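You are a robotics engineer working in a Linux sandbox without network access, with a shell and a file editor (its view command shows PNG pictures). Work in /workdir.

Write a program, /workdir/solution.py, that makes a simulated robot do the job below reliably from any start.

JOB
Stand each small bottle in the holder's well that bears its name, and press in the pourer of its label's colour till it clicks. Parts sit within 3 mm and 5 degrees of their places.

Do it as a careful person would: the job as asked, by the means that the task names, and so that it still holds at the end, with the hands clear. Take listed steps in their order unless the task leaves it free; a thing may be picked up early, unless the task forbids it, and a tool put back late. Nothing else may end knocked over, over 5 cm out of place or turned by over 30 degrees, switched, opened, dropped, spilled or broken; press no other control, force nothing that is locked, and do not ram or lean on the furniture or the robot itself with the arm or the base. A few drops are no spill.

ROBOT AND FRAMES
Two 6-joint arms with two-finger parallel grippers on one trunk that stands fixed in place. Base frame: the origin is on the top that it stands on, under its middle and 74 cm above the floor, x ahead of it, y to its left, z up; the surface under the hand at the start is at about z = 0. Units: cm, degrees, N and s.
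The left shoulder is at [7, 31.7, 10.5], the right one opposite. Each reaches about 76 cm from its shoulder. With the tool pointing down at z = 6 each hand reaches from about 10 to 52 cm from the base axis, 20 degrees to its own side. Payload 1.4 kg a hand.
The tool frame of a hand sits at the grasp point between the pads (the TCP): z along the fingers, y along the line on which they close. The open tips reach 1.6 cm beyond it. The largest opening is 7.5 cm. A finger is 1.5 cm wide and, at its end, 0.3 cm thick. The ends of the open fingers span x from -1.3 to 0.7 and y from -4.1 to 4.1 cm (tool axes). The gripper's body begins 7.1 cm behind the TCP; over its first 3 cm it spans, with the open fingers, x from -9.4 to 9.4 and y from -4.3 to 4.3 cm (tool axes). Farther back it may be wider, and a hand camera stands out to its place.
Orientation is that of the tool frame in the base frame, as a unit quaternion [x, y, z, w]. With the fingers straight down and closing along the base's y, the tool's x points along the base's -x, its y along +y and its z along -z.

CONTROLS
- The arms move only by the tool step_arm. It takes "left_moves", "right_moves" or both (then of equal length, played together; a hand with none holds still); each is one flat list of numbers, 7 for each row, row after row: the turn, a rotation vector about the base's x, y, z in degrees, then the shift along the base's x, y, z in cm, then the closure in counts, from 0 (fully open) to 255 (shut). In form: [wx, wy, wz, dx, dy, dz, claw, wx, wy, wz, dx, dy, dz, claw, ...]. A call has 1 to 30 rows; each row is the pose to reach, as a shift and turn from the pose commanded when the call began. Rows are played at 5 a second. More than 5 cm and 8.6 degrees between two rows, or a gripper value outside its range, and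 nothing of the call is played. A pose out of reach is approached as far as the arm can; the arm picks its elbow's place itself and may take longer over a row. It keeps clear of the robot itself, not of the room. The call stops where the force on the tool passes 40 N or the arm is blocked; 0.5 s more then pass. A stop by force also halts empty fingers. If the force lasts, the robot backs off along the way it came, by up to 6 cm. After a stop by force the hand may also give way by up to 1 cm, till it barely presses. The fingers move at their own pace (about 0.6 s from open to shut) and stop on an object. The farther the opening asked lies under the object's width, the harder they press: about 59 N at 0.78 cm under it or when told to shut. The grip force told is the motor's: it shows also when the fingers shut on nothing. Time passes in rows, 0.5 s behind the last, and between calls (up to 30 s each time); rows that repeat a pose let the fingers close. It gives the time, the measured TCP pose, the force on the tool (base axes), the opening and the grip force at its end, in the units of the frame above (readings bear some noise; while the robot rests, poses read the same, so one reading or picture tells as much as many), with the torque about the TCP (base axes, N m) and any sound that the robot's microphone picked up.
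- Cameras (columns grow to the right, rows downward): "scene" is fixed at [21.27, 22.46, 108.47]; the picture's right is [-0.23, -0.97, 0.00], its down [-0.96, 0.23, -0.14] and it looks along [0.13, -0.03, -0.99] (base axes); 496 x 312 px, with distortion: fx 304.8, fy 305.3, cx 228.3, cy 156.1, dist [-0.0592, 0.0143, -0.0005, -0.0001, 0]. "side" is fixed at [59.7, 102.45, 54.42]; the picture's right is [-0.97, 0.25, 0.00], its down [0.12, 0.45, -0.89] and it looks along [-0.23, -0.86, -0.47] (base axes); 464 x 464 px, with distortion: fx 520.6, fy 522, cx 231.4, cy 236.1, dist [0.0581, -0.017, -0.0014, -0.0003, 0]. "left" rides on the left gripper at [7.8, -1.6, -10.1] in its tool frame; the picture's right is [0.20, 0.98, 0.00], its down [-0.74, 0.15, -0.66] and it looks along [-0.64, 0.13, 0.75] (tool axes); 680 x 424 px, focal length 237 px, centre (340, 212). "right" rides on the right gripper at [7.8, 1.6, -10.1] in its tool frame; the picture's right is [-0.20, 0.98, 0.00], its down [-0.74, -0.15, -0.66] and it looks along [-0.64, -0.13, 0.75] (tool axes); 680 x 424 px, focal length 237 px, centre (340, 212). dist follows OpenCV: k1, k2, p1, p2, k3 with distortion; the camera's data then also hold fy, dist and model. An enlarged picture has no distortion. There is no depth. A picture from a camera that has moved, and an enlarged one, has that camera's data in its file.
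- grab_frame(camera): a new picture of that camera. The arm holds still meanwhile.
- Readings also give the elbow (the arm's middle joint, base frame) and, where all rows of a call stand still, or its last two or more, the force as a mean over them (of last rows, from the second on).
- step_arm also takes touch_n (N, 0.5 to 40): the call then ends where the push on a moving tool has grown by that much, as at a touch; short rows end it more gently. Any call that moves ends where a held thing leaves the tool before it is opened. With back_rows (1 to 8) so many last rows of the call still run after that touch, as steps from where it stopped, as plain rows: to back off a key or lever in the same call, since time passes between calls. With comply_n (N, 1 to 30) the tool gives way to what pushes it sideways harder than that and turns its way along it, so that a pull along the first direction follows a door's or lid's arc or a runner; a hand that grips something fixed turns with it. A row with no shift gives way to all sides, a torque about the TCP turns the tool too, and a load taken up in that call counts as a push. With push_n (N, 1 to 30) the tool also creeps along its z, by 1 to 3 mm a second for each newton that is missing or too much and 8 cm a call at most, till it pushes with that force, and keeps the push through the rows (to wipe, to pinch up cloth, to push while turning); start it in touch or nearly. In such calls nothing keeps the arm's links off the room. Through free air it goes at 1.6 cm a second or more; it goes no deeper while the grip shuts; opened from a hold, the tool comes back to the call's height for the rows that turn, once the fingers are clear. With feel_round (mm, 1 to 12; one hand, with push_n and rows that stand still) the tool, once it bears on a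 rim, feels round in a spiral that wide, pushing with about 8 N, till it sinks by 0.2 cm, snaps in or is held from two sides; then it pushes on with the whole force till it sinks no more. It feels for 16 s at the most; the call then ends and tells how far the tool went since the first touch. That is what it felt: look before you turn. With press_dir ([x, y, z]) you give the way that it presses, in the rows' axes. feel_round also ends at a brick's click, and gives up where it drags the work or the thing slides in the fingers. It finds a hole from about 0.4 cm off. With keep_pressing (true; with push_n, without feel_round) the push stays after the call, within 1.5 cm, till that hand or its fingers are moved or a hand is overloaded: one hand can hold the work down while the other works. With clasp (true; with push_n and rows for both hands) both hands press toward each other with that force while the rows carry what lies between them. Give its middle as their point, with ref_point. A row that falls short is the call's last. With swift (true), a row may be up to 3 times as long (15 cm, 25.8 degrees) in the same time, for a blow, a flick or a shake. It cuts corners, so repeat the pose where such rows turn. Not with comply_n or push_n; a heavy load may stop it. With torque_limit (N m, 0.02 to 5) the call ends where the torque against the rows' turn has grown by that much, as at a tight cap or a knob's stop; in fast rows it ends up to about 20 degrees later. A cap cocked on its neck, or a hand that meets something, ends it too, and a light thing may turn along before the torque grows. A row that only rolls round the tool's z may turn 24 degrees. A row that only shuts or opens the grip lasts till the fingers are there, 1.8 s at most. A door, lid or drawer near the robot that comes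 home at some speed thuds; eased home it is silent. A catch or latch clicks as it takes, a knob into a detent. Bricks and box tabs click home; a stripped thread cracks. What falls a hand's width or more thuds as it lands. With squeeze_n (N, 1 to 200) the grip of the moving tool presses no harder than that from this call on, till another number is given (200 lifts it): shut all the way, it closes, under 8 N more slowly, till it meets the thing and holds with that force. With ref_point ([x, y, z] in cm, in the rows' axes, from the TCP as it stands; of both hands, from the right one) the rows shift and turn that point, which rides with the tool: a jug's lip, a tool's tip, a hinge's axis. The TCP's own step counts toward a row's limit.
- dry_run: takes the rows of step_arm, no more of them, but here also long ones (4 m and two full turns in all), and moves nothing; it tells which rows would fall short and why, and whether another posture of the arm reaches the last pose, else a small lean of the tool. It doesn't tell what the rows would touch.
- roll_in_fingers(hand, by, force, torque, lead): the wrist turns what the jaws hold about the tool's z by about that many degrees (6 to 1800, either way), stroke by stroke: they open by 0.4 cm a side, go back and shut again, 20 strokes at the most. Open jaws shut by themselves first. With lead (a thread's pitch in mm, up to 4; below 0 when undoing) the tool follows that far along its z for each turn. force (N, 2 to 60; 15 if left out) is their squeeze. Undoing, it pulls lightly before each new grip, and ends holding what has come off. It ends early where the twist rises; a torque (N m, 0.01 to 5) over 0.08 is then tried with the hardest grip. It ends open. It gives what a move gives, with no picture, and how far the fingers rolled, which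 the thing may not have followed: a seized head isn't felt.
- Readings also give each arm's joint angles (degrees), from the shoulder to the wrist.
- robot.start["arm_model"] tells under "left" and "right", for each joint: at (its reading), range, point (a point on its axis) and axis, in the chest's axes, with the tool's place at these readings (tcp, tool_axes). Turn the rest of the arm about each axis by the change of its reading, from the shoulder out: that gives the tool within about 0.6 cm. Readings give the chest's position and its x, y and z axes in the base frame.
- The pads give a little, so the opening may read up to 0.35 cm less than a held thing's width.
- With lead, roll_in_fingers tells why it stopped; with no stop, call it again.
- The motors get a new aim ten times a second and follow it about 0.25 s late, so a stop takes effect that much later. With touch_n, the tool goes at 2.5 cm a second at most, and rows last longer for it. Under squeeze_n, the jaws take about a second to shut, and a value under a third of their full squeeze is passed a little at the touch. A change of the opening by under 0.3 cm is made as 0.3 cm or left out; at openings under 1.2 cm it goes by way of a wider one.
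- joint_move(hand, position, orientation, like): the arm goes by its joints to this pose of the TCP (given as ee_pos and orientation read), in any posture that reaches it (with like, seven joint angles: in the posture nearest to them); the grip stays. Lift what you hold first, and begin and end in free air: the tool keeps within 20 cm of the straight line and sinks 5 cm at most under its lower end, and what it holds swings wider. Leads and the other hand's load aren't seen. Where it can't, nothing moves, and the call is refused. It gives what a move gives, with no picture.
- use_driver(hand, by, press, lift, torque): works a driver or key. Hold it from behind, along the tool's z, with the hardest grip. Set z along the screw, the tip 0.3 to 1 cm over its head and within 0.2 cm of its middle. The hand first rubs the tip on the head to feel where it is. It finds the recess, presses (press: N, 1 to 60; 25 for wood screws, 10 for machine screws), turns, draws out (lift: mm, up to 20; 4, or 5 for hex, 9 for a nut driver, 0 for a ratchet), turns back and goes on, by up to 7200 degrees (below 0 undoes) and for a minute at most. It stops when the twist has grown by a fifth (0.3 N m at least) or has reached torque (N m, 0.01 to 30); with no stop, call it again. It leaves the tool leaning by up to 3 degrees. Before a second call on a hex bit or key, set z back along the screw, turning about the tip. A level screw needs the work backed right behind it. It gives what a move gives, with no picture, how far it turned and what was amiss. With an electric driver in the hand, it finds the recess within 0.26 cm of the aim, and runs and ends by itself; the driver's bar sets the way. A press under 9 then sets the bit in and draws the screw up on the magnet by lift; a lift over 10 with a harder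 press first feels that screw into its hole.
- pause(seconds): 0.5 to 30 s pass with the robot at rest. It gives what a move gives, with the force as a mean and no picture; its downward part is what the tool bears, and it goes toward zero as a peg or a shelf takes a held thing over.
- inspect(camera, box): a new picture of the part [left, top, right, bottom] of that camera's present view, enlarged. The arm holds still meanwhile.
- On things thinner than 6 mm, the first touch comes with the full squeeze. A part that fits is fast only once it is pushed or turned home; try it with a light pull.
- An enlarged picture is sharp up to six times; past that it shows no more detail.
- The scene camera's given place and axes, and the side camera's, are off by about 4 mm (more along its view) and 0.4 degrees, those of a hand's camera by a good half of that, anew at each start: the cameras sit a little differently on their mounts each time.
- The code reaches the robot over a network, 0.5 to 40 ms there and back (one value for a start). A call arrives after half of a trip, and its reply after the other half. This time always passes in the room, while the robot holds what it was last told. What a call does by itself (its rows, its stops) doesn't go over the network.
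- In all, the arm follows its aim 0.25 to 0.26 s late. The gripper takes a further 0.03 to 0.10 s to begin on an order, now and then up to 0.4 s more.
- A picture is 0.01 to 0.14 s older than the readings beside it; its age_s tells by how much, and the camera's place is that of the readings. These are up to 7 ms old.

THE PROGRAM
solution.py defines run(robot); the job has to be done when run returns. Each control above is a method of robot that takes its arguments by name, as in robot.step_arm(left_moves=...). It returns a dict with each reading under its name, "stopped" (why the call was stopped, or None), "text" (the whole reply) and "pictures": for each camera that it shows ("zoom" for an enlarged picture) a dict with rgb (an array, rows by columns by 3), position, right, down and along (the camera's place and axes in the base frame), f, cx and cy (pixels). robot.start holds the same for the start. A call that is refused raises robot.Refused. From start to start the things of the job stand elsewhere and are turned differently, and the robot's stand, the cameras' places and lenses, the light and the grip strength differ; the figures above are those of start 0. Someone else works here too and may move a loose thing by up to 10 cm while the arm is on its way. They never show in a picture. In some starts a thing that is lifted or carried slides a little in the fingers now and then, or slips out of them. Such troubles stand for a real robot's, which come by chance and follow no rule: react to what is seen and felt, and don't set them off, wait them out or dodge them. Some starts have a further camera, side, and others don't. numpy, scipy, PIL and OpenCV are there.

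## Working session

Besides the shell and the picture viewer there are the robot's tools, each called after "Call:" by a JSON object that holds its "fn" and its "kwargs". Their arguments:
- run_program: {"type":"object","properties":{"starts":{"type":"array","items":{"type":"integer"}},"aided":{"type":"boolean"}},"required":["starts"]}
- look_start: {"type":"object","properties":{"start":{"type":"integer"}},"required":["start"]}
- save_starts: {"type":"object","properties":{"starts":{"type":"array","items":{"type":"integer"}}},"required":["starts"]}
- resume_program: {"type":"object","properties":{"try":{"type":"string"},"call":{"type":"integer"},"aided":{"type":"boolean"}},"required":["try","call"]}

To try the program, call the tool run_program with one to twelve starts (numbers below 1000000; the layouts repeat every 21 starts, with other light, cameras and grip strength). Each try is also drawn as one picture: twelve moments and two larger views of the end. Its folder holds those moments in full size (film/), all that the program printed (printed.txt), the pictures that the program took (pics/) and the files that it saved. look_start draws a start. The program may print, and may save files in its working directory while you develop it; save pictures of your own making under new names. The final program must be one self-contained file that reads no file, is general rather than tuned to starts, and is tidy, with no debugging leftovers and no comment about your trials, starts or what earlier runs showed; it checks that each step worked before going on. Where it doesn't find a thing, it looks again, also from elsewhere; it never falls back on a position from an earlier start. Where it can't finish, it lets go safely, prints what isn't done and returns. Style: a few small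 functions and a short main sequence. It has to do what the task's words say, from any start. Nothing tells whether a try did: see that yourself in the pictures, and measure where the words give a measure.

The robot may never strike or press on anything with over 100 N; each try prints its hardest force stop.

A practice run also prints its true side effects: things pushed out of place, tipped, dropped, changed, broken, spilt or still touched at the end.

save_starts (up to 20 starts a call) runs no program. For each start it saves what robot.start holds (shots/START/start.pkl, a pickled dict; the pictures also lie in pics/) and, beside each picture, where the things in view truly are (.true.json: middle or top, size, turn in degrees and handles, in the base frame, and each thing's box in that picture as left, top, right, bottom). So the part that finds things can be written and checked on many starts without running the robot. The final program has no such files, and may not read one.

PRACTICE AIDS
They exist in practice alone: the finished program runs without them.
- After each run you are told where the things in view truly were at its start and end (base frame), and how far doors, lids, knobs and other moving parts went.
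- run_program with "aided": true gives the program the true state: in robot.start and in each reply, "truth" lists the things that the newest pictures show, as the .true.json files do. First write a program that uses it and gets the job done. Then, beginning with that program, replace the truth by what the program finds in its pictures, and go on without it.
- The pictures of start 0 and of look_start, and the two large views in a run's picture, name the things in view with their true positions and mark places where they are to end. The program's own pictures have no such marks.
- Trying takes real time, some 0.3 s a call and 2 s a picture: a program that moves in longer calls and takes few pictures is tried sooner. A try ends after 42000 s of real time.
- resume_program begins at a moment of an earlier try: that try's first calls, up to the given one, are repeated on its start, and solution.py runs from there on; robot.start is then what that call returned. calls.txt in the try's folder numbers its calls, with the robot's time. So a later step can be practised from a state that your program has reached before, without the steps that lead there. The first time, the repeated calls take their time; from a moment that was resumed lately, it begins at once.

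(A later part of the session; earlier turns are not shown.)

```bash
cd /workdir; cat src/c_arm.py
```

```text
# ---------------------------------------------------------------- the arm

# Joints: swivel, shoulder, elbow, wrist pitch, wrist yaw, roll. At zero the forearm is level and the tool
# points down. For each: its axis and its place in the link before it.
JOINTS = ((2, (0, 0, 0)), (1, (2, 0, 0)), (1, (0, 0, 26.4)), (1, (24.5, 0, 6)), (0, (0, 0, -7.4)), (2, (0, 0, 0)))
TOOL = pose((-4.4, 0, -16.63), (0, 180, 0))
LOWEST, HIGHEST = np.array([-146, -70, -68, -160, -86, -116]), np.array([146, 110, 75, -4, 86, 116])
SWEEP = np.array([0.6, 0.6, 0.5, 0.35, 0.3, 0.2])  # cm that the hand goes for each degree of a joint
SOFTNESS = 32.8 / np.array([80, 80, 80, 10, 10, 10])  # degrees of yield for each N cm of work per degree
PROBES = np.r_[np.zeros((1, 6)), np.eye(6)]  # each joint turned by a degree
FULL_OPENING = 7.5


def link_poses(base, q):
    """Poses of the six links and the tool, for one set of joint angles or many."""
    q, T, poses = np.radians(q), base, []
    for (axis, place), angle in zip(JOINTS, q.T):
        step = np.tile(pose(place), q.shape[:-1] + (1, 1))
        i, j = (axis + 1) % 3, (axis + 2) % 3
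        step[..., i, i] = step[..., j, j] = np.cos(angle)
        step[..., j, i], step[..., i, j] = np.sin(angle), -np.sin(angle)
        T = T @ step
        poses.append(T)
    return poses + [T @ TOOL]


def joint_angles(base, tool):
    """Joint angles for one tool pose or many; nan where it is too far."""
    W = inv(base) @ tool @ inv(TOOL)
    x, y, z = W[..., :3, 3].T
    swivel = np.arctan2(y, x)
    c, s = np.cos(swivel)[..., None], np.sin(swivel)[..., None]
    ahead, across = c * W[..., 0, :3] + s * W[..., 1, :3], c * W[..., 1, :3] - s * W[..., 0, :3]
    pitch = np.arctan2(ahead[..., 2], W[..., 2, 2])
    r, h = np.hypot(x, y) - 2 + 7.4 * np.sin(pitch), z + 7.4 * np.cos(pitch)
    upper, fore, span = 26.4, np.hypot(24.5, 6), np.hypot(r, h)
    with np.errstate(invalid="ignore"):
        shoulder = np.arctan2(r, h) - np.arccos((upper ** 2 + span ** 2 - fore ** 2) / (2 * upper * span))
        elbow = np.arccos((span ** 2 - upper ** 2 - fore ** 2) / (2 * upper * fore)) - np.arctan2(24.5, 6)
    return np.degrees(np.stack([swivel, shoulder, elbow, pitch - shoulder - elbow,
                                -np.arcsin(np.clip(across[..., 2], -1, 1)),
                                np.arctan2(across[..., 0], across[..., 1])], -1))


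def slack(q):
    """Degrees that are left to the nearest end of a joint's range."""
    return np.nan_to_num(np.minimum(q - LOWEST, HIGHEST - q).min(-1), nan=-99)


def hand_balls(opening, lens):
    """Balls (x, y, z, radius) that fill the hand, with more to spare the farther they are from the tips."""
    balls = [(x, side * (opening / 2 + r), z, r) for side in (-1, 1) for z, r, xs in (
        (1.45, 0.15, (-0.55, 0.55)), (0.3, 0.28, (-1.7, -0.6, 0.45)), (-1.2, 0.48, (-3, -1.4, 0.25)),
        (-3, 0.72, (-4.4, -2.2, 0)), (-5, 1.0, (-6.2, -3.2, -0.3)), (-6.4, 1.15, (-8.3, -5.7, -3, -0.4))) for x in xs]
    balls += [(*p, 1.5) for p in cuboid((-8, -5.5, -3, -0.5), (-3, 0, 3), [-8.4])]
    balls += [(-4.4, 0, z, 3.1) for z in (-11.5, -14.5, -17)]
    balls += [(x, lens[1, 3] * x / 8, -11.3, r) for x, r in ((1.5, 0.8), (4, 0.8), (6.5, 0.8), (8.8, 1.6))]
    balls = np.array(balls)
    balls[:, 3] += 0.08 * (1.45 - balls[:, 2])
    return balls


LINK_BALLS = [np.array([(0, 0, -7, 5.5), (1, 0, 0, 5.5)]), np.array([(0, 0, z, 4.2) for z in (6, 11, 16, 21, 26)]),
              np.array([(x, 0, 6, 4.2) for x in (3, 8, 13, 18, 24)]), np.array([(4, 0, -3, 4.0), (6.8, 0, -7.4, 5.0)])]


class Arm:
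    """One arm, with what is known of its errors. Its joint angles are those that the motors read."""

    def __init__(self, robot, hand):
        self.robot, self.hand, self.side = robot, hand, 1 if hand == "right" else -1
        start = robot.start
        self.base = pose(np.array(start["chest position"]) + [*start["arm_model"][hand]["point"][0][:2], 0])
        self.errors = np.zeros(15)  # of the joints' zeros, of the base's place and of the hand's pose
        self.drift = np.eye(4)  # what the last look has shown beyond these
        self.lag = np.outer([-1, 1], [0.25, 0.8, 0.8, 0.6, 0.65, 0.7])  # aim less reading, falling and rising
        self.claw, self.load, self.burden = 0, None, 0.0
        self.clicks = []  # where the hand was at each click
        self.read(start)
        self.aim = self.q.copy()
        self.lens = inv(self.tool()) @ View(start["pictures"][hand]).pose

    def read(self, reply):
        a = reply[self.hand + "_joint angles"]
        q = np.array([self.side * a[0], a[1], a[3] - 90, a[4] - 90, self.side * (90 - a[5]), -self.side * a[6]])
        places = link_poses(self.base, q + PROBES)[-1][:, :3, 3]
        self.q = q + (reply[self.hand + "_ee_pos"] - places[0]) @ np.linalg.pinv(places[1:] - places[0])
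        self.opening = reply[self.hand + "_opening"]
        self.force = np.array(reply.get(self.hand + "_mean force", reply[self.hand + "_contact_force"]))
        self.reply = reply
        if any(sound in str(reply.get("heard")) for sound in ("snap", "click")):
            self.clicks.append(self.tool()[:3, 3])

    def tool(self, q=None):
        """Where the tool truly is, or would be at the joint angles q."""
        e = self.errors
        q = self.q if q is None else q
        return link_poses(pose(e[6:9]) @ self.base, q + e[:6])[-1] @ pose(e[9:12], e[12:]) @ self.drift

    def solve(self, tool):
        e = self.errors
        return joint_angles(pose(e[6:9]) @ self.base, tool @ inv(pose(e[9:12], e[12:]) @ self.drift)) - e[:6]

    def rooms(self, qs, things, opening, load=None):
        """For each set of joint angles: the room in the joints' ranges, round the hand, and to each thing."""
        fit = slack(qs) > -3
        rooms = np.full((len(qs), len(things) + 2), -9.0)
        if fit.any():
            links = link_poses(pose(self.errors[6:9]) @ self.base, qs[fit] + self.errors[:6])
            tool, balls = self.tool(qs[fit]), hand_balls(opening, self.lens)
            if load:
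                balls = np.r_[balls, np.c_[apply(load.pose, BALLS[load.kind][:, :3]), BALLS[load.kind][:, 3]]]
            groups = [*zip(links, LINK_BALLS), (tool, balls)]
            points = np.hstack([apply(T, group[:, :3]) for T, group in groups])
            radii = np.concatenate([group[:, 3] for _, group in groups])
            own, hand = slice(0, 7), slice(-len(balls), None)
            apart = norm(points[:, hand, None] - points[:, None, own], axis=-1) - radii[own]
            rooms[fit] = np.transpose([slack(qs[fit]) + 2, (apart.min(2) - radii[hand]).min(1)]
                                      + [(distance(thing, points[:, 4:]) - radii[4:]).min(1) for thing in things])
        return rooms

    def clearance(self, qs, things, opening):
        return self.rooms(qs, things, opening).min(1)

    def give(self, q):
        """How far each joint yields to what bears down on the tool."""
        heights = link_poses(self.base, q + PROBES)[-1][:, 2, 3]
        return self.burden * (heights[0] - heights[1:]) * SOFTNESS

    def play(self, aims):
        """Send one row for each set of joint angles."""
        for first in range(0, len(aims), 30):
            batch = np.array(aims[first:first + 30])
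            origin = link_poses(self.base, self.aim)[-1]
            rows = [[*g[3:], *g[:3], self.claw] for g in (gap(origin, T) for T in link_poses(self.base, batch)[-1])]
            try:
                self.read(self.robot.step_arm(**{self.hand + "_moves": np.ravel(rows).tolist()}))
            except self.robot.Refused as refusal:
                raise Setback(f"a move was refused: {refusal}") from None
            self.aim = batch[-1]
            if self.reply["stopped"]:
                self.aim = self.q.copy()
                raise Setback(f"the arm was stopped: {self.reply['stopped']}")
            if "out of reach" in self.reply["text"]:
                self.aim = self.q.copy()
                with suppress(self.robot.Refused):  # the rows that follow start from a pose that must be known
                    self.read(self.robot.joint_move(hand=self.hand, position=self.reply[self.hand + "_ee_pos"],
                                                    orientation=self.reply[self.hand + "_orientation"]))
                raise Setback("a move fell short")

    def admits(self, tool):
        """Whether the robot's own guard lets the hand come this near its body, with a little to spare."""
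        inward = (self.base - tool)[:3, 3] * [1, 1, 0]
        if norm(inward) > 26 and norm(tool[:2, 3]) > 22:
            return True
        change = gap(*link_poses(self.base, np.array([self.aim, self.solve(pose(0.6 * unit(inward)) @ tool)]))[-1])
        row = [*change[3:], *change[:3], self.claw]
        return "no clear posture" not in self.robot.dry_run(**{self.hand + "_moves": row})["text"]

    def follow(self, path, speed=3.5):
        """Go through the joint angles of a path at up to speed cm a row, leading each joint by its friction."""
        path = np.vstack([self.q, path])
        lead, aims = np.clip(self.aim - self.q + self.give(self.q), *self.lag), [self.aim]
        for before, q in zip(path, path[1:]):
            lead = np.where(q - before > 0.01, self.lag[1], np.where(q - before < -0.01, self.lag[0], lead))
            aims += steps(aims[-1], q + lead - self.give(q))
        aims = np.clip(aims, LOWEST - 2, HIGHEST + 2)
        tools = link_poses(self.base, aims)[-1]
        lengths = [max(norm(g[:3]) / speed, norm(g[3:]) / (2 * speed), 1e-6) for g in map(gap, tools, tools[1:])]
        done = np.r_[0, np.cumsum(lengths)]
        pace = np.minimum(1, 0.4 * np.minimum(np.arange(1, done[-1] + 3), np.arange(1, done[-1] + 3)[::-1]))
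        marks = np.cumsum(pace) * done[-1] / pace.sum()
        self.play(list(np.array([np.interp(marks, done, joint) for joint in aims.T]).T) + [aims[-1]])
        self.learn(path[-1] - path[max(len(path) - 4, 0)], 0.6)

    def learn(self, change, rate):
        """Note how far the joints that have just made a change trail their aims."""
        way = (change > 0).astype(int)
        trail = np.clip(self.aim - self.q + self.give(self.q), -2, 2)
        news = rate * (np.abs(change) > 0.05) * (trail - self.lag[way, range(6)])
        self.lag += np.where(way == [[0], [1]], news, -0.5 * news)

    def held(self, q=None):
        """The pose of the load, or of the tool if there is none."""
        return self.tool(q) @ self.load.pose if self.load else self.tool(q)

    def settle(self, goal, within=0.1, tries=6, learning=0.6):
        """Bring the load or the tool to a pose close by. Each joint that moves adds scatter, so few are used."""
        choices = np.array(list(itertools.product((0, 1), repeat=6)))[:, None]
        for _ in range(tries):
            misses = np.array([gap(T, goal) for T in self.held(self.q + PROBES)]) * [1, 1, 0.6, 0.05, 0.05, 0.02]
            slopes = (misses[0] - misses[1:]).T * choices
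            changes = np.linalg.pinv(slopes, 0.003) @ misses[0]
            left = misses[0] - (slopes @ changes[..., None])[..., 0]
            best = ((left ** 2).sum(1) + 0.025 * (slopes ** 2).sum((1, 2)) + 2e-4 * (changes ** 2).sum(1)).argmin()
            if norm(misses[0]) < within or not best:
                break
            change = changes[best]
            aim = self.q + change + np.where(change < 0, *self.lag) - self.give(self.q)
            aim = np.where(choices[best, 0], aim, self.aim)
            self.play(steps(self.aim, aim, 6) + [aim])
            self.learn(change, learning)

    def glide(self, tool, speed=1.5):
        """Move the tool along a straight line, as far as the arm reaches."""
        path = self.solve(line(self.tool(), tool))[1:]
        within = np.logical_and.accumulate(slack(path) > -3)
        if within.any():
            self.follow(path[within], speed)

    def bear(self, q, force):
        """Stay at the joint angles q and press straight down with a force."""
        self.burden = -force
        aim = q + self.lag.mean(0) - self.give(q)
        self.play(steps(self.aim, aim) + [aim] * 2)

    def grip(self, opening):
        self.claw = round(255 * (1 - opening / FULL_OPENING))
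        self.play([self.aim] * 5)


def steps(start, goal, least=1):
    """Joint angles up to 2 degrees apart that lead to goal."""
    return list(np.linspace(start, goal, int(np.abs(goal - start).max() / 2) + least + 1)[1:])


def line(A, B):
    """Poses about 1 cm apart from A to B."""
    change = gap(A, B)
    count = int(max(norm(change[:3]), norm(change[3:]) / 4)) + 2
    return np.array([nudged(A, share * change) for share in np.linspace(0, 1, count)])


def route(nodes, tolls, scale, joints_of, rooms_of):
    """The cheapest free path from the first node to the second, by way of the others, as joint angles."""
    rooms = rooms_of(joints_of(nodes))
    keep = (rooms.min(1) > 2) | (np.arange(len(nodes)) < 2)
    nodes, tolls, rooms = nodes[keep], tolls[keep], np.minimum(rooms[keep] - 0.3, 1.5)
    lengths = norm((nodes[:, None] - nodes) * scale, axis=-1) + 3
    cost, paths = lengths * (1 + tolls[:, None] + tolls), {}
    while True:
        before = dijkstra(cost, directed=False, indices=0, return_predecessors=True)[1]
        if before[1] < 0 or len(paths) > 2000:
            raise Setback("no free way was found")
        stops = [1]
        while stops[0]:
            stops.insert(0, before[stops[0]])
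        legs = list(zip(stops, stops[1:]))
        for a, b in legs:
            if (a, b) not in paths:
                gone = np.linspace(0, lengths[a, b], int(lengths[a, b] / 1.5) + 2)[:, None]
                qs = paths[a, b] = joints_of(nodes[a] + gone / gone[-1] * (nodes[b] - nodes[a]))
                needed = np.minimum(1.5, np.minimum(rooms[a] + gone / 8, rooms[b] + gone[::-1] / 8))
                if (rooms_of(qs) < needed).any() or np.abs(np.diff(qs, axis=0)).max() > 30:
                    cost[a, b] = cost[b, a] = 0
        if all(cost[leg] for leg in legs):
            return np.vstack([paths[leg][1:] for leg in legs])


def travel(arm, goal, things):
    """Take the hand, and a pourer in it, to the joint angles goal, rather over things than between them."""
    nodes = arm.q + np.clip(RANDOM.uniform(-0.3, 1.3, (500, 1)), 0, 1) * (goal - arm.q)
    nodes += RANDOM.normal([0, -32, -8, -36, 0, 0], [16, 24, 24, 32, 26, 26], (500, 6)) * RANDOM.random((500, 1))
    nodes = np.vstack([arm.q, goal, nodes])
    arm.follow(route(nodes, ramp(arm.tool(nodes)[:, 2, 3], 16, 8), SWEEP, lambda qs: qs,
                     lambda qs: arm.rooms(qs, things, arm.opening, arm.load)))
    arm.drift = np.eye(4)


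def carry(arm, goal, things):
    """Take an upright bottle to the tool pose goal, without tipping it and as low as the way allows."""
    def polar(tool):
        foot = (tool @ arm.load.pose)[:3, 3]
        heading = heading_of(arm, foot)
        swing = (np.degrees(np.arctan2(-tool[0, 1], tool[1, 1])) - heading + 180) % 360 - 180
        return np.array([heading, norm((foot - arm.base[:3, 3])[:2]), foot[2], swing])

    def frame(node):
        return pose([*arm.base[:2, 3], 0], node[0] * UP) @ pose((node[1], 0, node[2]), node[3] * UP)

    ends = np.array([polar(arm.tool()), polar(goal)])
    held = inv(frame(ends[1])) @ goal
    nodes = ends[0] + RANDOM.random((600, 1)) * (ends[1] - ends[0]) + RANDOM.normal(0, [15, 11, 0, 15], (600, 4))
    nodes[:, 2] = 2.5 + 16 * RANDOM.random(600) ** 2
    arm.follow(route(np.vstack([ends, nodes]), np.zeros(602), [0.65, 1, 2, 0.3],
                     lambda nodes: arm.solve(np.array([frame(node) for node in nodes]) @ held),
                     lambda qs: arm.rooms(qs, things, arm.opening, arm.load)), 2.5)
    arm.drift = np.eye(4)


def heading_of(arm, point):
    x, y = (point - arm.base[:3, 3])[:2]
    return np.degrees(np.arctan2(y, x))
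```

```bash
cd /workdir; cat src/d_seeing.py
```

```text
# ---------------------------------------------------------------- seeing

HUES = {  # hue, its tolerance, and the saturations between which the shade comes in
    "blue": (221, 25, 0.2, 0.4), "green": (115, 38, 0.15, 0.35), "red": (358, 9, 0.35, 0.55),
    "orange": (23, 7, 0.42, 0.68), "wood": (37, 11, 0.15, 0.3)}
GRAZING = np.sin(np.radians(22))  # a face that is seen at less than this mirrors the room


def likeness(rgb, shade):
    """How well each pixel shows a shade, from 0 to 1."""
    (red, green, blue), (h, s, v) = cv2.split(rgb), cv2.split(cv2.cvtColor(rgb, cv2.COLOR_RGB2HSV))
    if shade == "dark":
        return ramp(v, 0.55, 0.15) * ramp(s * v, 0.12, 0.05)
    if shade == "warm":
        return 2 * np.minimum(red, green) - blue
    if shade == "slate":
        return ramp((red - blue) / (red + blue + 0.15), 0.14, 0.02) * ramp(v, 0.65, 0.42) * ramp(s * v, 0.2, 0.12)
    if shade == "paper":
        return ramp(v, 0.4, 0.75) * ramp(s, 0.4, 0.25)
    hue, width, pale, full = HUES[shade]
    like = ramp(np.abs((h - hue + 180) % 360 - 180), width + 7, width) * ramp(s, pale, full) * ramp(v, 0.04, 0.1)
    return like * np.minimum(1.6 * v, 1 + v / 2) if shade == "wood" else like


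class View:
    """A picture with its camera."""

    def __init__(self, picture):
        self.rgb = picture["rgb"].astype(np.float32) / 255
        self.size = np.array(self.rgb.shape[1::-1])
        axes = np.array([picture["right"], picture["down"], picture["along"]]).T
        self.pose = pose(picture["position"], Rotation.from_matrix(axes).as_matrix())
        self.f = np.array([picture["f"], picture.get("fy", picture["f"])])
        self.centre = np.array([picture["cx"], picture["cy"]]) - 0.5
        self.bend = picture.get("dist", (0, 0))
        self.blurred, self.clear = {}, np.ones(self.rgb.shape[:2], np.uint8)

    def pixels(self, local):
        """Pixels of points that are given in the camera's frame."""
        xy = local[..., :2] / np.maximum(local[..., 2:], 0.01)
        r2 = np.minimum((xy ** 2).sum(-1, keepdims=True), 2)
        return self.centre + self.f * xy * (1 + self.bend[0] * r2 + self.bend[1] * r2 ** 2)

    def project(self, points):
        return self.pixels(apply(inv(self.pose), points))

    def cover(self, corners):
        """Leave out what a convex part hides."""
        cv2.fillConvexPoly(self.clear, cv2.convexHull(np.int32(self.project(corners))), 0)

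    def holds(self, uv, margin=0):
        within = np.clip(uv, margin, self.size - 1 - margin)
        return (within == uv).all(-1) & (self.clear[np.int32(within[..., 1]), np.int32(within[..., 0])] > 0)

    def sample(self, uv, blur):
        if blur not in self.blurred:
            self.blurred[blur] = cv2.GaussianBlur(self.rgb, (0, 0), blur)
        return cv2.remap(self.blurred[blur], uv.astype(np.float32), None, cv2.INTER_LINEAR,
                         borderMode=cv2.BORDER_REPLICATE)

    def tint(self, points, shade):
        uv = self.project(points)
        return likeness(self.sample(uv, 1.0), shade) * self.holds(uv)


def borders(corners, uv, form):
    """The two ends of each piece of a patch's outline, and a pixel on its inner side."""
    if form in ("solid", "hole"):
        a = cv2.convexHull(uv.astype(np.float32), returnPoints=False).ravel()
        return a, np.roll(a, -1), (uv[a] + np.sign((form == "solid") - 0.5) * (uv.mean(0) - uv[a]))
    rings = np.arange(len(corners)).reshape(2, -1)
    middles, pieces = corners[rings].mean(1), []
    facets = (corners[rings[0]] + corners[np.roll(rings[0], -1)]) / 2
    front = ((facets - middles[0]) * facets).sum(1) < 0
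    for end, other in ((0, 1), (1, 0)):
        if form == "drum" and unit(middles[other] - middles[end]) @ unit(middles[end]) > GRAZING:
            shown, inside = ~front, uv[rings[end]].mean(0) + 0 * uv[rings[end]]
        else:
            shown, inside = front, uv[rings[other]]
        pieces.append((rings[end, shown], np.roll(rings[end], -1)[shown], inside[shown]))
    sides = front != np.roll(front, 1)
    pieces.append((*rings[:, sides], uv.mean(0) + 0 * uv[rings[0, sides]]))
    return map(np.concatenate, zip(*pieces))


def find_edges(view, corners, reach, shade, form, roughness):
    """Seek a patch's edge within reach cm of its outline; corners are in the camera's frame.

    Gives a function from the corners to the edge's misses, and a weight for each miss.
    """
    uv = view.pixels(corners)
    if corners[:, 2].min() < 1 or (uv.max(0) < 0).any() or (uv.min(0) > view.size).any():
        return None
    a, b, inside = borders(corners, uv, form)
    lengths = norm(uv[b] - uv[a], axis=1) + 1e-6
    marks = np.arange(2, lengths.sum(), max(4, lengths.sum() / 120))
    k = np.searchsorted(np.cumsum(lengths), marks)
    back = ((np.cumsum(lengths)[k] - marks) / lengths[k])[:, None]
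    spots = uv[a[k]] * back + uv[b[k]] * (1 - back)
    k, back, spots = (values[view.holds(spots, 4)] for values in (k, back, spots))
    if not len(k):
        return None
    a, b = a[k], b[k]
    outward = unit(uv[b] - uv[a])[:, ::-1] * [1, -1]
    outward *= np.sign((outward * (uv[a] - inside[k])).sum(1, keepdims=True))
    span = reach * view.f[0] / corners[:, 2].mean()
    step = max(1, round(span / 10))
    half = max(2, int(span / step))
    across = spots[:, None] + step * np.arange(-half - 3, half + 4)[:, None] * outward[:, None]
    rgb, shown = view.sample(across, 0.7 * step), view.holds(across)
    like = likeness(rgb, shade)
    contrast = norm(rgb[:, 4:-2] - rgb[:, 2:-4], axis=2) / (norm(rgb[:, 3:-3], axis=2) + 0.15)
    score = contrast * np.clip((like[:, :-6] + like[:, 1:-5] - like[:, 5:-1] - like[:, 6:]) / 2, 0, 1)
    score *= shown[:, 1:-5] & shown[:, 5:-1]
    best = np.clip((score * np.exp(-0.7 * np.linspace(-1, 1, 2 * half + 1) ** 2)).argmax(1), 1, 2 * half - 1)
    low, peak, high = (contrast[range(len(best)), best + i] for i in (-1, 0, 1))
    shift = best - half + np.clip((high - low) / np.maximum(4 * peak - 2 * low - 2 * high, 1e-6), -1, 1)
    found, scatter = (spots * outward).sum(1) + step * shift, max(0.6, span / 6, span * roughness / reach)

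    def misses(moved):
        uv = view.pixels(moved)
        return (((uv[a] * back + uv[b] * (1 - back)) * outward).sum(1) - found) / scatter

    return misses, ramp(score[range(len(best)), best], 0.01, 0.05)


def fit_outlines(views, things, arrange, spread, reaches):
    """Fit unknowns x, expected within spread of zero, to the things' outlines in the views.

    arrange(x) gives the cameras' poses and the things' poses. Returns x, its covariance and, for each view
    and thing, the share of each patch's outline that was seen where it belongs.
    """
    spread = np.array(spread, float)
    patches = [outlines(thing) for thing in things]
    keys = [(v, t, p) for v in range(len(views)) for t in range(len(things)) for p in range(len(patches[t]))]

    def corners(x, wanted):
        cameras, poses = arrange(x)
        seen_from = [[inv(C) @ T for T in poses] for C in cameras]
        return [apply(seen_from[v][t], patches[t][p].corners) for v, t, p in wanted]

    x, firmness = np.zeros(len(spread)), np.diag(spread ** -2)
    shares = [np.zeros((len(views), len(p))) for p in patches]
    for reach in reaches:
        edges = {(v, t, p): find_edges(views[v], c, reach, *patches[t][p][1:])
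                 for (v, t, p), c in zip(keys, corners(x, keys))}
        edges = {key: edge for key, edge in edges.items() if edge}
        if not edges:
            return x, inv(firmness), shares
        tried = np.array([np.concatenate([misses(c) for (misses, _), c in zip(edges.values(), corners(x + d, edges))])
                          for d in np.r_[np.zeros((1, len(x))), 1e-3 * np.eye(len(x))]])
        miss, slope = tried[0], (tried[1:] - tried[0]).T / 1e-3
        trust, step = np.concatenate([weight for _, weight in edges.values()]), np.zeros(len(x))
        for width in (6, 4, 3, 2, 1.5, 1.5):
            weight = 0.25 * trust / (1 + ((miss + slope @ step) / width) ** 2) ** 2
            firmness = slope.T @ (slope * weight[:, None]) + np.diag(spread ** -2)
            step = -np.linalg.solve(firmness, slope.T @ (weight * miss) + x / spread ** 2)
        x = x + step
    hits = np.split(trust * (np.abs(miss + slope @ step) < 2.5), np.cumsum([len(w) for _, w in edges.values()]))
    for (v, t, p), hit in zip(edges, hits):
        shares[t][v, p] = hit.sum() / max(len(hit), 12)
    return x, inv(firmness), shares


def narrowing(reach, last):
    return np.r_[reach, np.geomspace(reach, last, 6), last]


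def locate(views, thing, spread, reach, last=0.15):
    """Fit one thing's pose, with the cameras where they are; gives the shares of its outlines seen."""
    x, _, shares = fit_outlines(views, [thing], lambda x: ([v.pose for v in views], [moved(thing, x)]),
                                spread, narrowing(reach, last))
    thing.pose = moved(thing, x)
    return shares[0]


GRID = np.stack(np.meshgrid(np.arange(-20, 100.0), np.arange(-90, 90.0), [0.0], indexing="ij"), -1)[:, :, 0]


def scan(views, probes, yaws):
    """The pose on the table at which probes (x, y, z, shade, weight) score best."""
    maps = {(z, shade): sum(view.tint(GRID + z * UP, shade) for view in views)
            for z, shade in {probe[2:4] for probe in probes}}
    best = (-np.inf, None)
    for yaw in yaws:
        turn = pose(turn=yaw * UP)
        score = sum(weight * np.roll(maps[z, shade], -np.rint(apply(turn, (x, y, 0))[:2]).astype(int), (0, 1))
                    for x, y, z, shade, weight in probes)
        if score.max() > best[0]:
            best = (score.max(), pose(GRID.reshape(-1, 3)[score.argmax()]) @ turn)
    return best[1]


def match(views, corners, shade, poses, lid=None):
    """For each pose, how well the views show a patch's shade inside its outline, but for a lid, and not round it."""
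    ways, score = ring(1, 0, corners=12)[:, :2], np.zeros(len(poses))
    for view in views:
        seen = inv(view.pose) @ poses
        middle = apply(seen, [corners.mean(0)])[:, 0]
        shown = np.flatnonzero(view.holds(view.pixels(middle)) & (middle[:, 2] > 5))
        if len(shown):
            uv = view.pixels(apply(seen[shown], corners))
            rim = np.take_along_axis(uv, (ways @ uv.transpose(0, 2, 1)).argmax(2)[..., None], 1)
            inner = np.hstack([rim + share * (uv.mean(1, keepdims=True) - rim) for share in (0.15, 0.35, 0.6)])
            outer = rim + ways * 0.5 * view.f[0] / middle[shown, 2, None, None]
            bare = np.ones(inner.shape[:2])
            if lid is not None:
                bare = (inner @ ways.T > (view.pixels(apply(seen[shown], lid)) @ ways.T).max(1)[:, None]).any(2)
            inside = likeness(view.sample(inner, 0.7), shade) * view.holds(inner)
            inside = (inside * bare).sum(1) / np.maximum(bare.sum(1), 12)
            score[shown] += np.maximum(inside - likeness(view.sample(outer, 0.7), shade).mean(1), 0) ** 2
    return score


def spout_match(views, poses):
    """For each pose of a pourer, along how many cm of its spout the views show an edge on both sides."""
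    score = 0
    for view in views:
        local = apply(inv(view.pose) @ poses, SPOUT)
        uv, scale = view.pixels(local), view.f[0] / np.maximum(local[..., 2:], 5)
        along, step, edges = np.gradient(uv, axis=1), max(1, round(0.12 * scale.mean())), []
        for across in (unit(along)[..., ::-1] * [side, -side] for side in (-1, 1)):
            inner, outer = (view.sample(uv + across * (SPOUT_RADII * scale + d), 0.7 * step) for d in (-step, step))
            edges.append(ramp(norm(inner - outer, axis=-1) / (norm(inner + outer, axis=-1) / 2 + 0.15), 0, 0.15))
        score += ((np.min(edges, 0) - 0.4) * view.holds(uv) * norm(along / scale, axis=-1)).sum(1)
    return score


def shifted(T, shifts):
    poses = np.tile(T, (len(shifts), 1, 1))
    poses[:, :3, 3] += shifts
    return poses


def turn_spout(views, pourer):
    """Turn a pourer about its axis till its bent spout lies where these and earlier views show it."""
    poses = pourer.pose @ np.array([pose(turn=spin * UP) for spin in range(0, 360, 10)])
    votes = pourer.votes + spout_match(views, poses)
    best = np.where(apply(poses, SPOUT)[:, -1, 2] > 0.35, votes, -np.inf).argmax()
    pourer.pose, pourer.votes = poses[best], np.roll(votes, -best)


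def likely_places(views, corners, shade, points, count, lid=None):
    """The few points, well apart, about which a patch is seen best."""
    if len(points):
        points = points[np.max([view.tint(points[None] + corners.mean(0), shade)[0] for view in views], 0) > 0.15]
    score = match(views, corners, shade, shifted(pose(), points), lid)
    while count and score.max(initial=0) > 0.05:
        best, count = points[score.argmax()], count - 1
        score[norm(points - best, axis=1) < 3] = 0
        near = best + cuboid(*[np.linspace(-0.75, 0.75, 7)] * 2, [0])
        yield near[match(views, corners, shade, shifted(pose(), near), lid).argmax()]


def ball(radius):
    return radius * np.r_[ring(1, 0, corners=8), ring(0.7, 0.7, corners=8), ring(0.7, -0.7, corners=8)]


def spot_bottle(views, colour, places, others):
    """The bottle of this colour that the views show best at one of the places, and how sure that is."""
    found, starts = [(None, 0)], []
    label, neck = (patch.corners[::2] for patch in outlines(Thing("bottle", pose(), colour)))
    places = places[np.min([distance(other, places + 3.3 * UP) for other in others], 0) > 1.9]
    for place in likely_places(views, label, colour, places, 3, label[len(label) // 2:]):
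        in_well = min(distance(other, place + UP * 2) for other in others if other.kind == "holder") < 2
        starts.append((pose(place + in_well * WELL_FLOOR * UP), (1, 1, 0.01, 0.01, 0.01, 0.01), 1))
    for point in likely_places(views, ball(2.6), colour, places + LYING["bottle"][2, 3] * UP, 2):
        poses = np.array([pose(point * [1, 1, 0], yaw * UP) @ LYING["bottle"] for yaw in range(0, 360, 6)])
        best = (match(views, label, colour, poses) + match(views, neck, colour, poses)).argmax()
        starts.append((poses[best], (1, 1, 0.3, 3, 3, 6), 0.75))
    for start, spread, weight in starts:
        bottle = Thing("bottle", start, colour)
        shares = locate(views, bottle, spread, 1, 0.3)
        found.append((bottle, weight * (shares[:, 0] ** 2 + shares[:, 0] * shares[:, 1]).sum()))
    return max(found, key=lambda pair: pair[1])


def pourer_match(views, colour, poses):
    collar, cork = (patch.corners[::3] for patch in outlines(Thing("pourer", pose(), colour)))
    return match(views, collar, colour, poses) + match(views, cork, "dark", poses) + 0.1 * spout_match(views, poses)


def spot_pourer(views, colour, places, others):
    """The same for a pourer, in any of the ways in which it can rest among the others."""
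    found = [(None, 0)]
    collar = outlines(Thing("pourer", pose(), colour))[0].corners[::3]
    for height, lean in RESTS:
        points = places + height * UP
        room = np.min([distance(other, points) for other in others], 0)
        points = points[(room > 0.3) & (room < (np.inf if height < 2 else 3))]
        for point in likely_places(views, ball(1.3), colour, points, 2):
            poses = np.array([pose(point, yaw * UP) @ pose(turn=(0, lean, 0)) @ pose(-COLLAR * UP, spin * UP)
                              for yaw in range(0, 360, 12 if lean else 360) for spin in range(0, 360, 60)])
            pourer = Thing("pourer", poses[pourer_match(views, colour, poses).argmax()], colour)
            shares = locate(views, pourer, (0.5, 0.5, 0.1, 1, 1, 6), 0.6, 0.2)
            turn_spout(views, pourer)
            filled = [match([view], collar, colour, pourer.pose[None])[0] for view in views]
            found.append((pourer, (shares[:, 0] ** 2 * (0.7 + 0.6 * shares[:, 1])) @ filled))
    return max(found, key=lambda pair: pair[1])


def spot_block(views, *_):
    """The same for the black block with its row of holes."""
    probes = [(x, y, BLOCK_TOP, "slate", 1) for x in (-9, -5, 0, 5, 9) for y in (-2, 0, 2)]
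    probes += [(x, y, BLOCK_TOP, "slate", -1) for x in (-9, -5, 0, 5, 9) for y in (-4, 4)]
    probes += [(x, y, BLOCK_TOP, "slate", -1) for x in (-11.5, 11.5) for y in (-1, 1)]
    block = Thing("block", scan(views, probes, range(0, 180, 4)))
    return block, (locate(views, block, (2, 2, 0.01, 0.01, 0.01, 8), 1.5, 0.3)[:, 0] ** 2).sum()


SPOTTERS = {"bottle": spot_bottle, "pourer": spot_pourer, "block": spot_block}
```

```bash
cd /workdir; cat src/e_looking.py src/f_bench.py
```

```text
# ---------------------------------------------------------------- looking

def box_round(view, point, radius):
    """The box in a whole picture that holds a ball, moved in from the picture's borders."""
    local = apply(inv(view.pose), point)
    half = np.clip(radius * view.f[0] * norm(local) / local[2] ** 2 / view.size[1], 1 / 12, 0.49) * view.size
    middle = np.clip(view.pixels(local), half, view.size - half)
    return [int(b) for b in (*(middle - half), *(middle + half))]


def hand_views(arm, *balls):
    """The hand camera's whole picture, and an enlarged one of each ball (point, radius)."""
    views = [View(arm.robot.grab_frame(camera=arm.hand)["pictures"][arm.hand])]
    views[0].pose = arm.tool() @ arm.lens
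    for point, radius in balls:
        box = box_round(views[0], point, radius)
        views.append(View(arm.robot.inspect(camera=arm.hand, box=box)["pictures"]["zoom"]))
        views[-1].pose = views[0].pose
    return views


def look(arm, views, spreads, hand_spread, reach, last=0.1):
    """Correct the hand's pose, and those of things, by the hand camera's views.

    spreads tells for each thing how far it may be off (None: not at all); for the load, in the tool's axes.
    Gives the shares of each thing's outlines that were seen, and the covariance of the hand's pose.
    """
    things, tool = list(spreads), arm.tool()
    loose = [thing for thing in things if spreads[thing] is not None]

    def changed(x):
        changes = dict(zip(loose, x[6:].reshape(-1, 6)))
        return {thing: moved(thing, changes[thing]) if thing in changes else thing.pose for thing in things}

    def arrange(x):
        hand = nudged(tool, x[:6])
        return [hand @ arm.lens] * len(views), [hand @ T if t is arm.load else T for t, T in changed(x).items()]

    spread = np.concatenate([np.repeat(hand_spread, 3)] + [spreads[thing] for thing in loose])
    x, covariance, shares = fit_outlines(views, things, arrange, spread, narrowing(reach, last))
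    for thing, T in changed(x).items():
        thing.pose = T
    arm.drift = arm.drift @ inv(tool) @ nudged(tool, x[:6])
    for view in views:
        view.pose = arm.tool() @ arm.lens
    return dict(zip(things, shares)), covariance[:6, :6]


def leaning(place, heading, lean, roll=0, sideways=0):
    """A tool pose whose fingers point down, swung toward a heading by lean."""
    return (pose(place, heading * UP) @ pose(turn=(0, -lean, 0)) @ pose(turn=(sideways, 0, 0))
            @ pose(turn=roll * UP) @ pose(turn=(0, 180, 0)))


def lookout(arm, heading, reach=16, height=24, lean=24, roll=0, sideways=0):
    """Joint angles that hold the hand above everything on the table."""
    place = apply(pose([*arm.base[:2, 3], 0], heading * UP), (reach, 0, height))
    return arm.solve(leaning(place, heading, lean, roll, sideways))


def find_holder(views):
    ribs = (-16.5, -8.5, 0, 8.5, 16.5)
    probes = [(x, y, HOLDER_TOP, "warm", 1) for x in ribs for y in (-2, 0.5, 3)]
    probes += [(x, y, HOLDER_TOP, "warm", -1.1) for x in ribs for y in (-8, 6)]
    probes += [(x, 0, HOLDER_TOP, "warm", -1) for x in WELLS]
    probes += [(x + dx, -4.65, HOLDER_TOP, colour, 0.3) for x, colour in zip(WELLS, COLOURS) for dx in (-3, 0, 3)]
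    return Thing("holder", scan(views, probes, range(-180, 1, 3)), COLOURS)


def find_leaflet(views, holder):
    heights = [(15.1 * share, 26.5 * share) for share in (0.06, 0.3, 0.6)]
    probes = [(x, y, z, "paper", 1) for x in (-19.5, -10, 0, 10, 19.5) for y, z in heights]
    probes += [(x, y, z, "paper", -1.5) for x in (-22.5, 22.5) for y, z in heights]
    probes += [(x, -1.5, 0, "paper", -2) for x in (-19.5, -10, 0, 10, 19.5)]
    facing = np.degrees(np.arctan2(holder.pose[1, 0], holder.pose[0, 0]))
    leaflet = Thing("leaflet", scan(views, probes, facing + np.arange(-45, 46, 3)))
    locate(views, leaflet, (2, 2, 0.3, 0.3, 0.3, 4), 2, 0.4)
    return leaflet


def fit_errors(arm, views, sightings):
    """Fit the camera's place on the hand to the fingers in its views, and the arm's errors to its sightings."""
    lens = arm.lens
    x = fit_outlines(views, [Thing("fingers", pose())], lambda x: ([nudged(lens, x)] * len(views), [pose()]),
                     [0.25] * 6, narrowing(0.7, 0.12))[0]
    arm.lens, arm.drift = nudged(lens, x * [1, 1, 1, 0, 0, 0]), np.eye(4)
    spread = np.repeat([2.5, 2.5, 0.8, 0.12, 0.3], 3)

    def misses(x):
        arm.errors = x * spread
        return np.concatenate([x] + [firmness @ gap(arm.tool(q), view.pose @ inv(arm.lens))
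                                     for q, view, firmness in sightings])

    arm.errors = least_squares(misses, np.zeros(15), loss="soft_l1", f_scale=3).x * spread


def calibrate(arm, holder, things):
    """Find the arm's errors by looking at the holder from several postures; gives the views that showed it."""
    middle = holder.pose[:3, 3]
    heading, reach = heading_of(arm, middle), norm((middle - arm.base[:3, 3])[:2])
    views, sightings, names = [], [], np.zeros(len(WELLS))
    for turn, nearer, lean, roll, sideways in ((0, 12, 24, 0, 0), (20, 4, 25, -80, 0), (15, 8, 30, -30, -30),
                                               (0, 14, 50, 0, 0), (-15, 8, 30, 30, 30), (-20, 4, 25, 80, 0)):
        goal = lookout(arm, heading + turn, max(reach - nearer, 18), 22, lean, roll, sideways)
        if arm.clearance(goal[None], things, FULL_OPENING)[0] > 1.5:
            travel(arm, goal, things)
            views += hand_views(arm)
            look(arm, views[-1:], {holder: None}, (1.5, 4), 3, 0.5)
            shares, covariance = look(arm, views[-1:], {holder: None}, (1.5, 4), 0.6, 0.2)
            if shares[holder].sum() > 5:
                firmness = np.linalg.cholesky(inv(covariance + np.diag(np.repeat([0.05, 0.15], 3) ** 2))).T
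                sightings.append((arm.q, views[-1], firmness))
                names = np.maximum(names, shares[holder][0, ::3])
            fit_errors(arm, views, sightings)
    if len(sightings) < 3 or (names > 0.4).sum() < 3:
        raise Setback("the hand camera does not show the holder with its names")
    return [view for _, view, _ in sightings]


TOUR = ((40, 22, 24, -80), (30, 22, 24, 0), (0, 22, 24, -40), (-30, 22, 24, 0),  # turn, reach, lean and roll
        (-60, 34, 15, 105), (-50, 22, 24, 105), (-20, 22, 24, 80), (10, 28, 24, 80))


class Bench:
    """The arm that does the work, and what is known of the things round it."""

    def __init__(self, robot):
        self.robot, self.overview = robot, View(robot.start["pictures"]["scene"])
        self.arm = self.holder = None
        self.fixed, self.loose, self.views, self.scene_error = [Thing("pole", pose())], {}, [], 0
        self.misses, self.patience = Counter(), 20  # grips that have missed, and the setbacks that may yet come

    def around(self, *but):
        """All that is in the way."""
        return [t for t in (TABLE, *self.fixed, *self.loose.values()) if t not in but and t is not self.arm.load]

    def well(self, colour):
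        """The pose of a bottle that stands in the well with its name."""
        return self.holder.pose @ pose((WELLS[COLOURS.index(colour)], 0, WELL_FLOOR))

    def full_wells(self):
        """The bottles that are yet to stand in the wells, as they will."""
        return [Thing("bottle", self.well(c), c) for c in COLOURS if not self.placed(self.loose.get(("bottle", c)))]

    def in_well(self, thing, colours=COLOURS):
        return any(norm((thing.middle() - self.well(colour)[:3, 3])[:2]) < WELL_RADIUS for colour in colours)

    def placed(self, thing):
        """Whether a bottle stands in its well, or a pourer's cork is in its bottle."""
        if thing is None or thing is self.arm.load or thing.kind == "block":
            return False
        home = self.well(thing.colour) @ (SEAT if thing.kind == "pourer" else pose())
        x, y, z = (thing.pose - home)[:3, 3]
        return np.hypot(x, y) < 1 and abs(z) < 1.7 and tilt(thing.pose) < 25

    def clicked(self, pourer):
        return any(norm((spot - self.well(pourer.colour)[:3, 3])[:2]) < 4 for spot in self.arm.clicks)

    def from_above(self, point, radius):
        view = View(self.robot.inspect(camera="scene", box=box_round(self.overview, point, radius))["pictures"]["zoom"])
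        view.pose = raised(view.pose, -self.scene_error)
        return view

    def seek_holder(self, arm=None):
        """Seek the holder from above, or from an arm's hand; tells whether it was found."""
        if arm:
            views = hand_views(arm)
            self.holder = find_holder(views)
            look(arm, views, {self.holder: (9, 9, 0.01, 0.01, 0.01, 9)}, (0.7, 3), 2, 0.3)
        else:
            self.overview = View(self.robot.grab_frame(camera="scene")["pictures"]["scene"])
            self.holder = find_holder([self.overview])
            views = [self.from_above(apply(self.holder.pose, (x, -1, 3)), 9) for x in (-8, 8)]
        locate(views, self.holder, (2, 2, 1, 0.01, 0.01, 4), 1.5, 0.3)
        shares = locate(views, self.holder, (2, 2, 1, 0.01, 0.01, 4), 0.3, 0.12).max(0)
        return (shares[::3] > 0.4).sum() >= 2 and shares.sum() > (6.5 if arm else 4)

    def prepare(self):
        """Swing the arms aside, find the holder, learn the errors of the nearer arm and find the leaflet."""
        arms = [Arm(self.robot, hand) for hand in ("left", "right")]
        for arm in arms:
            here = arm.tool()[:3, 3]
            arm.glide(arm.tool(lookout(arm, heading_of(arm, here), norm((here - arm.base[:3, 3])[:2]), lean=28)), 3)
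        for aside, seeker in ((45, None), (90, None), *itertools.product((0, -25, 25, -50), arms)):
            for arm in arms:
                travel(arm, lookout(arm, -arm.side * (aside if seeker in (None, arm) else 45)), [CROWD, *self.fixed])
            if self.seek_holder(seeker):
                break
        else:
            raise Setback("the holder was not found")
        holder = self.holder
        self.scene_error, holder.pose[2, 3] = 0 if seeker else holder.pose[2, 3], 0
        self.arm, idle = sorted(arms, key=lambda arm: norm((arm.base - holder.pose)[:2, 3]))
        if seeker is idle:
            travel(idle, lookout(idle, -idle.side * 45), [CROWD, *self.fixed])
        self.fixed += [holder, Thing("arm", pose([*idle.base[:2, 3], 0], idle.q[0] * UP))]
        views = calibrate(self.arm, holder, [CROWD, *self.around()])
        self.fixed.append(find_leaflet([self.overview, *views], holder))

    def tour(self, shift, farther):
        """Views of the whole work area: from the hand all round, and from above while the arm is aside."""
        arm, things, views = self.arm, [CROWD, *self.around()], []
        heading = heading_of(arm, self.holder.pose[:3, 3]) + shift
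        for turn, reach, lean, roll in TOUR:
            goals = np.array([lookout(arm, heading + arm.side * share * turn, reach + more, 24, lean, arm.side * roll)
                              for share in (1, 0.8, 0.6) for more in (farther, farther - 5, farther + 5, 0)])
            free = arm.clearance(goals, things, FULL_OPENING) > 2
            if free.any():
                travel(arm, goals[free.argmax()], things)
                views += hand_views(arm)
                look(arm, views[-1:], {self.holder: None}, (0.2, 0.4), 0.8, 0.25)
                arm.drift = np.eye(4)
            if turn in (40, -60):
                opposite = pose([*arm.base[:2, 3], 0], (heading - 31 * arm.side * np.sign(turn)) * UP)
                views += [self.from_above(apply(opposite, (r, 0, 0)), 19) for r in (22, 48)]
        return views

    def survey(self, doubted=None):
        """Find all things anew that are not known to be in place; look again from elsewhere while one is missing."""
        self.views, places = [], GRID[norm(GRID - self.arm.base[:3, 3], axis=-1) < 80]
        kept = {key: thing for key, thing in self.loose.items() if thing is not doubted and self.placed(thing)}
        for shift, farther in ((0, 0), (15, 17), (-15, 10)):
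            self.views += self.tour(shift, farther)
            self.loose = {}
            for kind, colour in [("block", None), *itertools.product(("bottle", "pourer"), COLOURS)]:
                thing, sureness = kept.get((kind, colour)), np.inf
                if not thing:
                    thing, sureness = SPOTTERS[kind](self.views, colour, places, self.around(TABLE))
                if sureness > 1:
                    self.loose[kind, colour] = thing
            if len(self.loose) == 9:
                break
```

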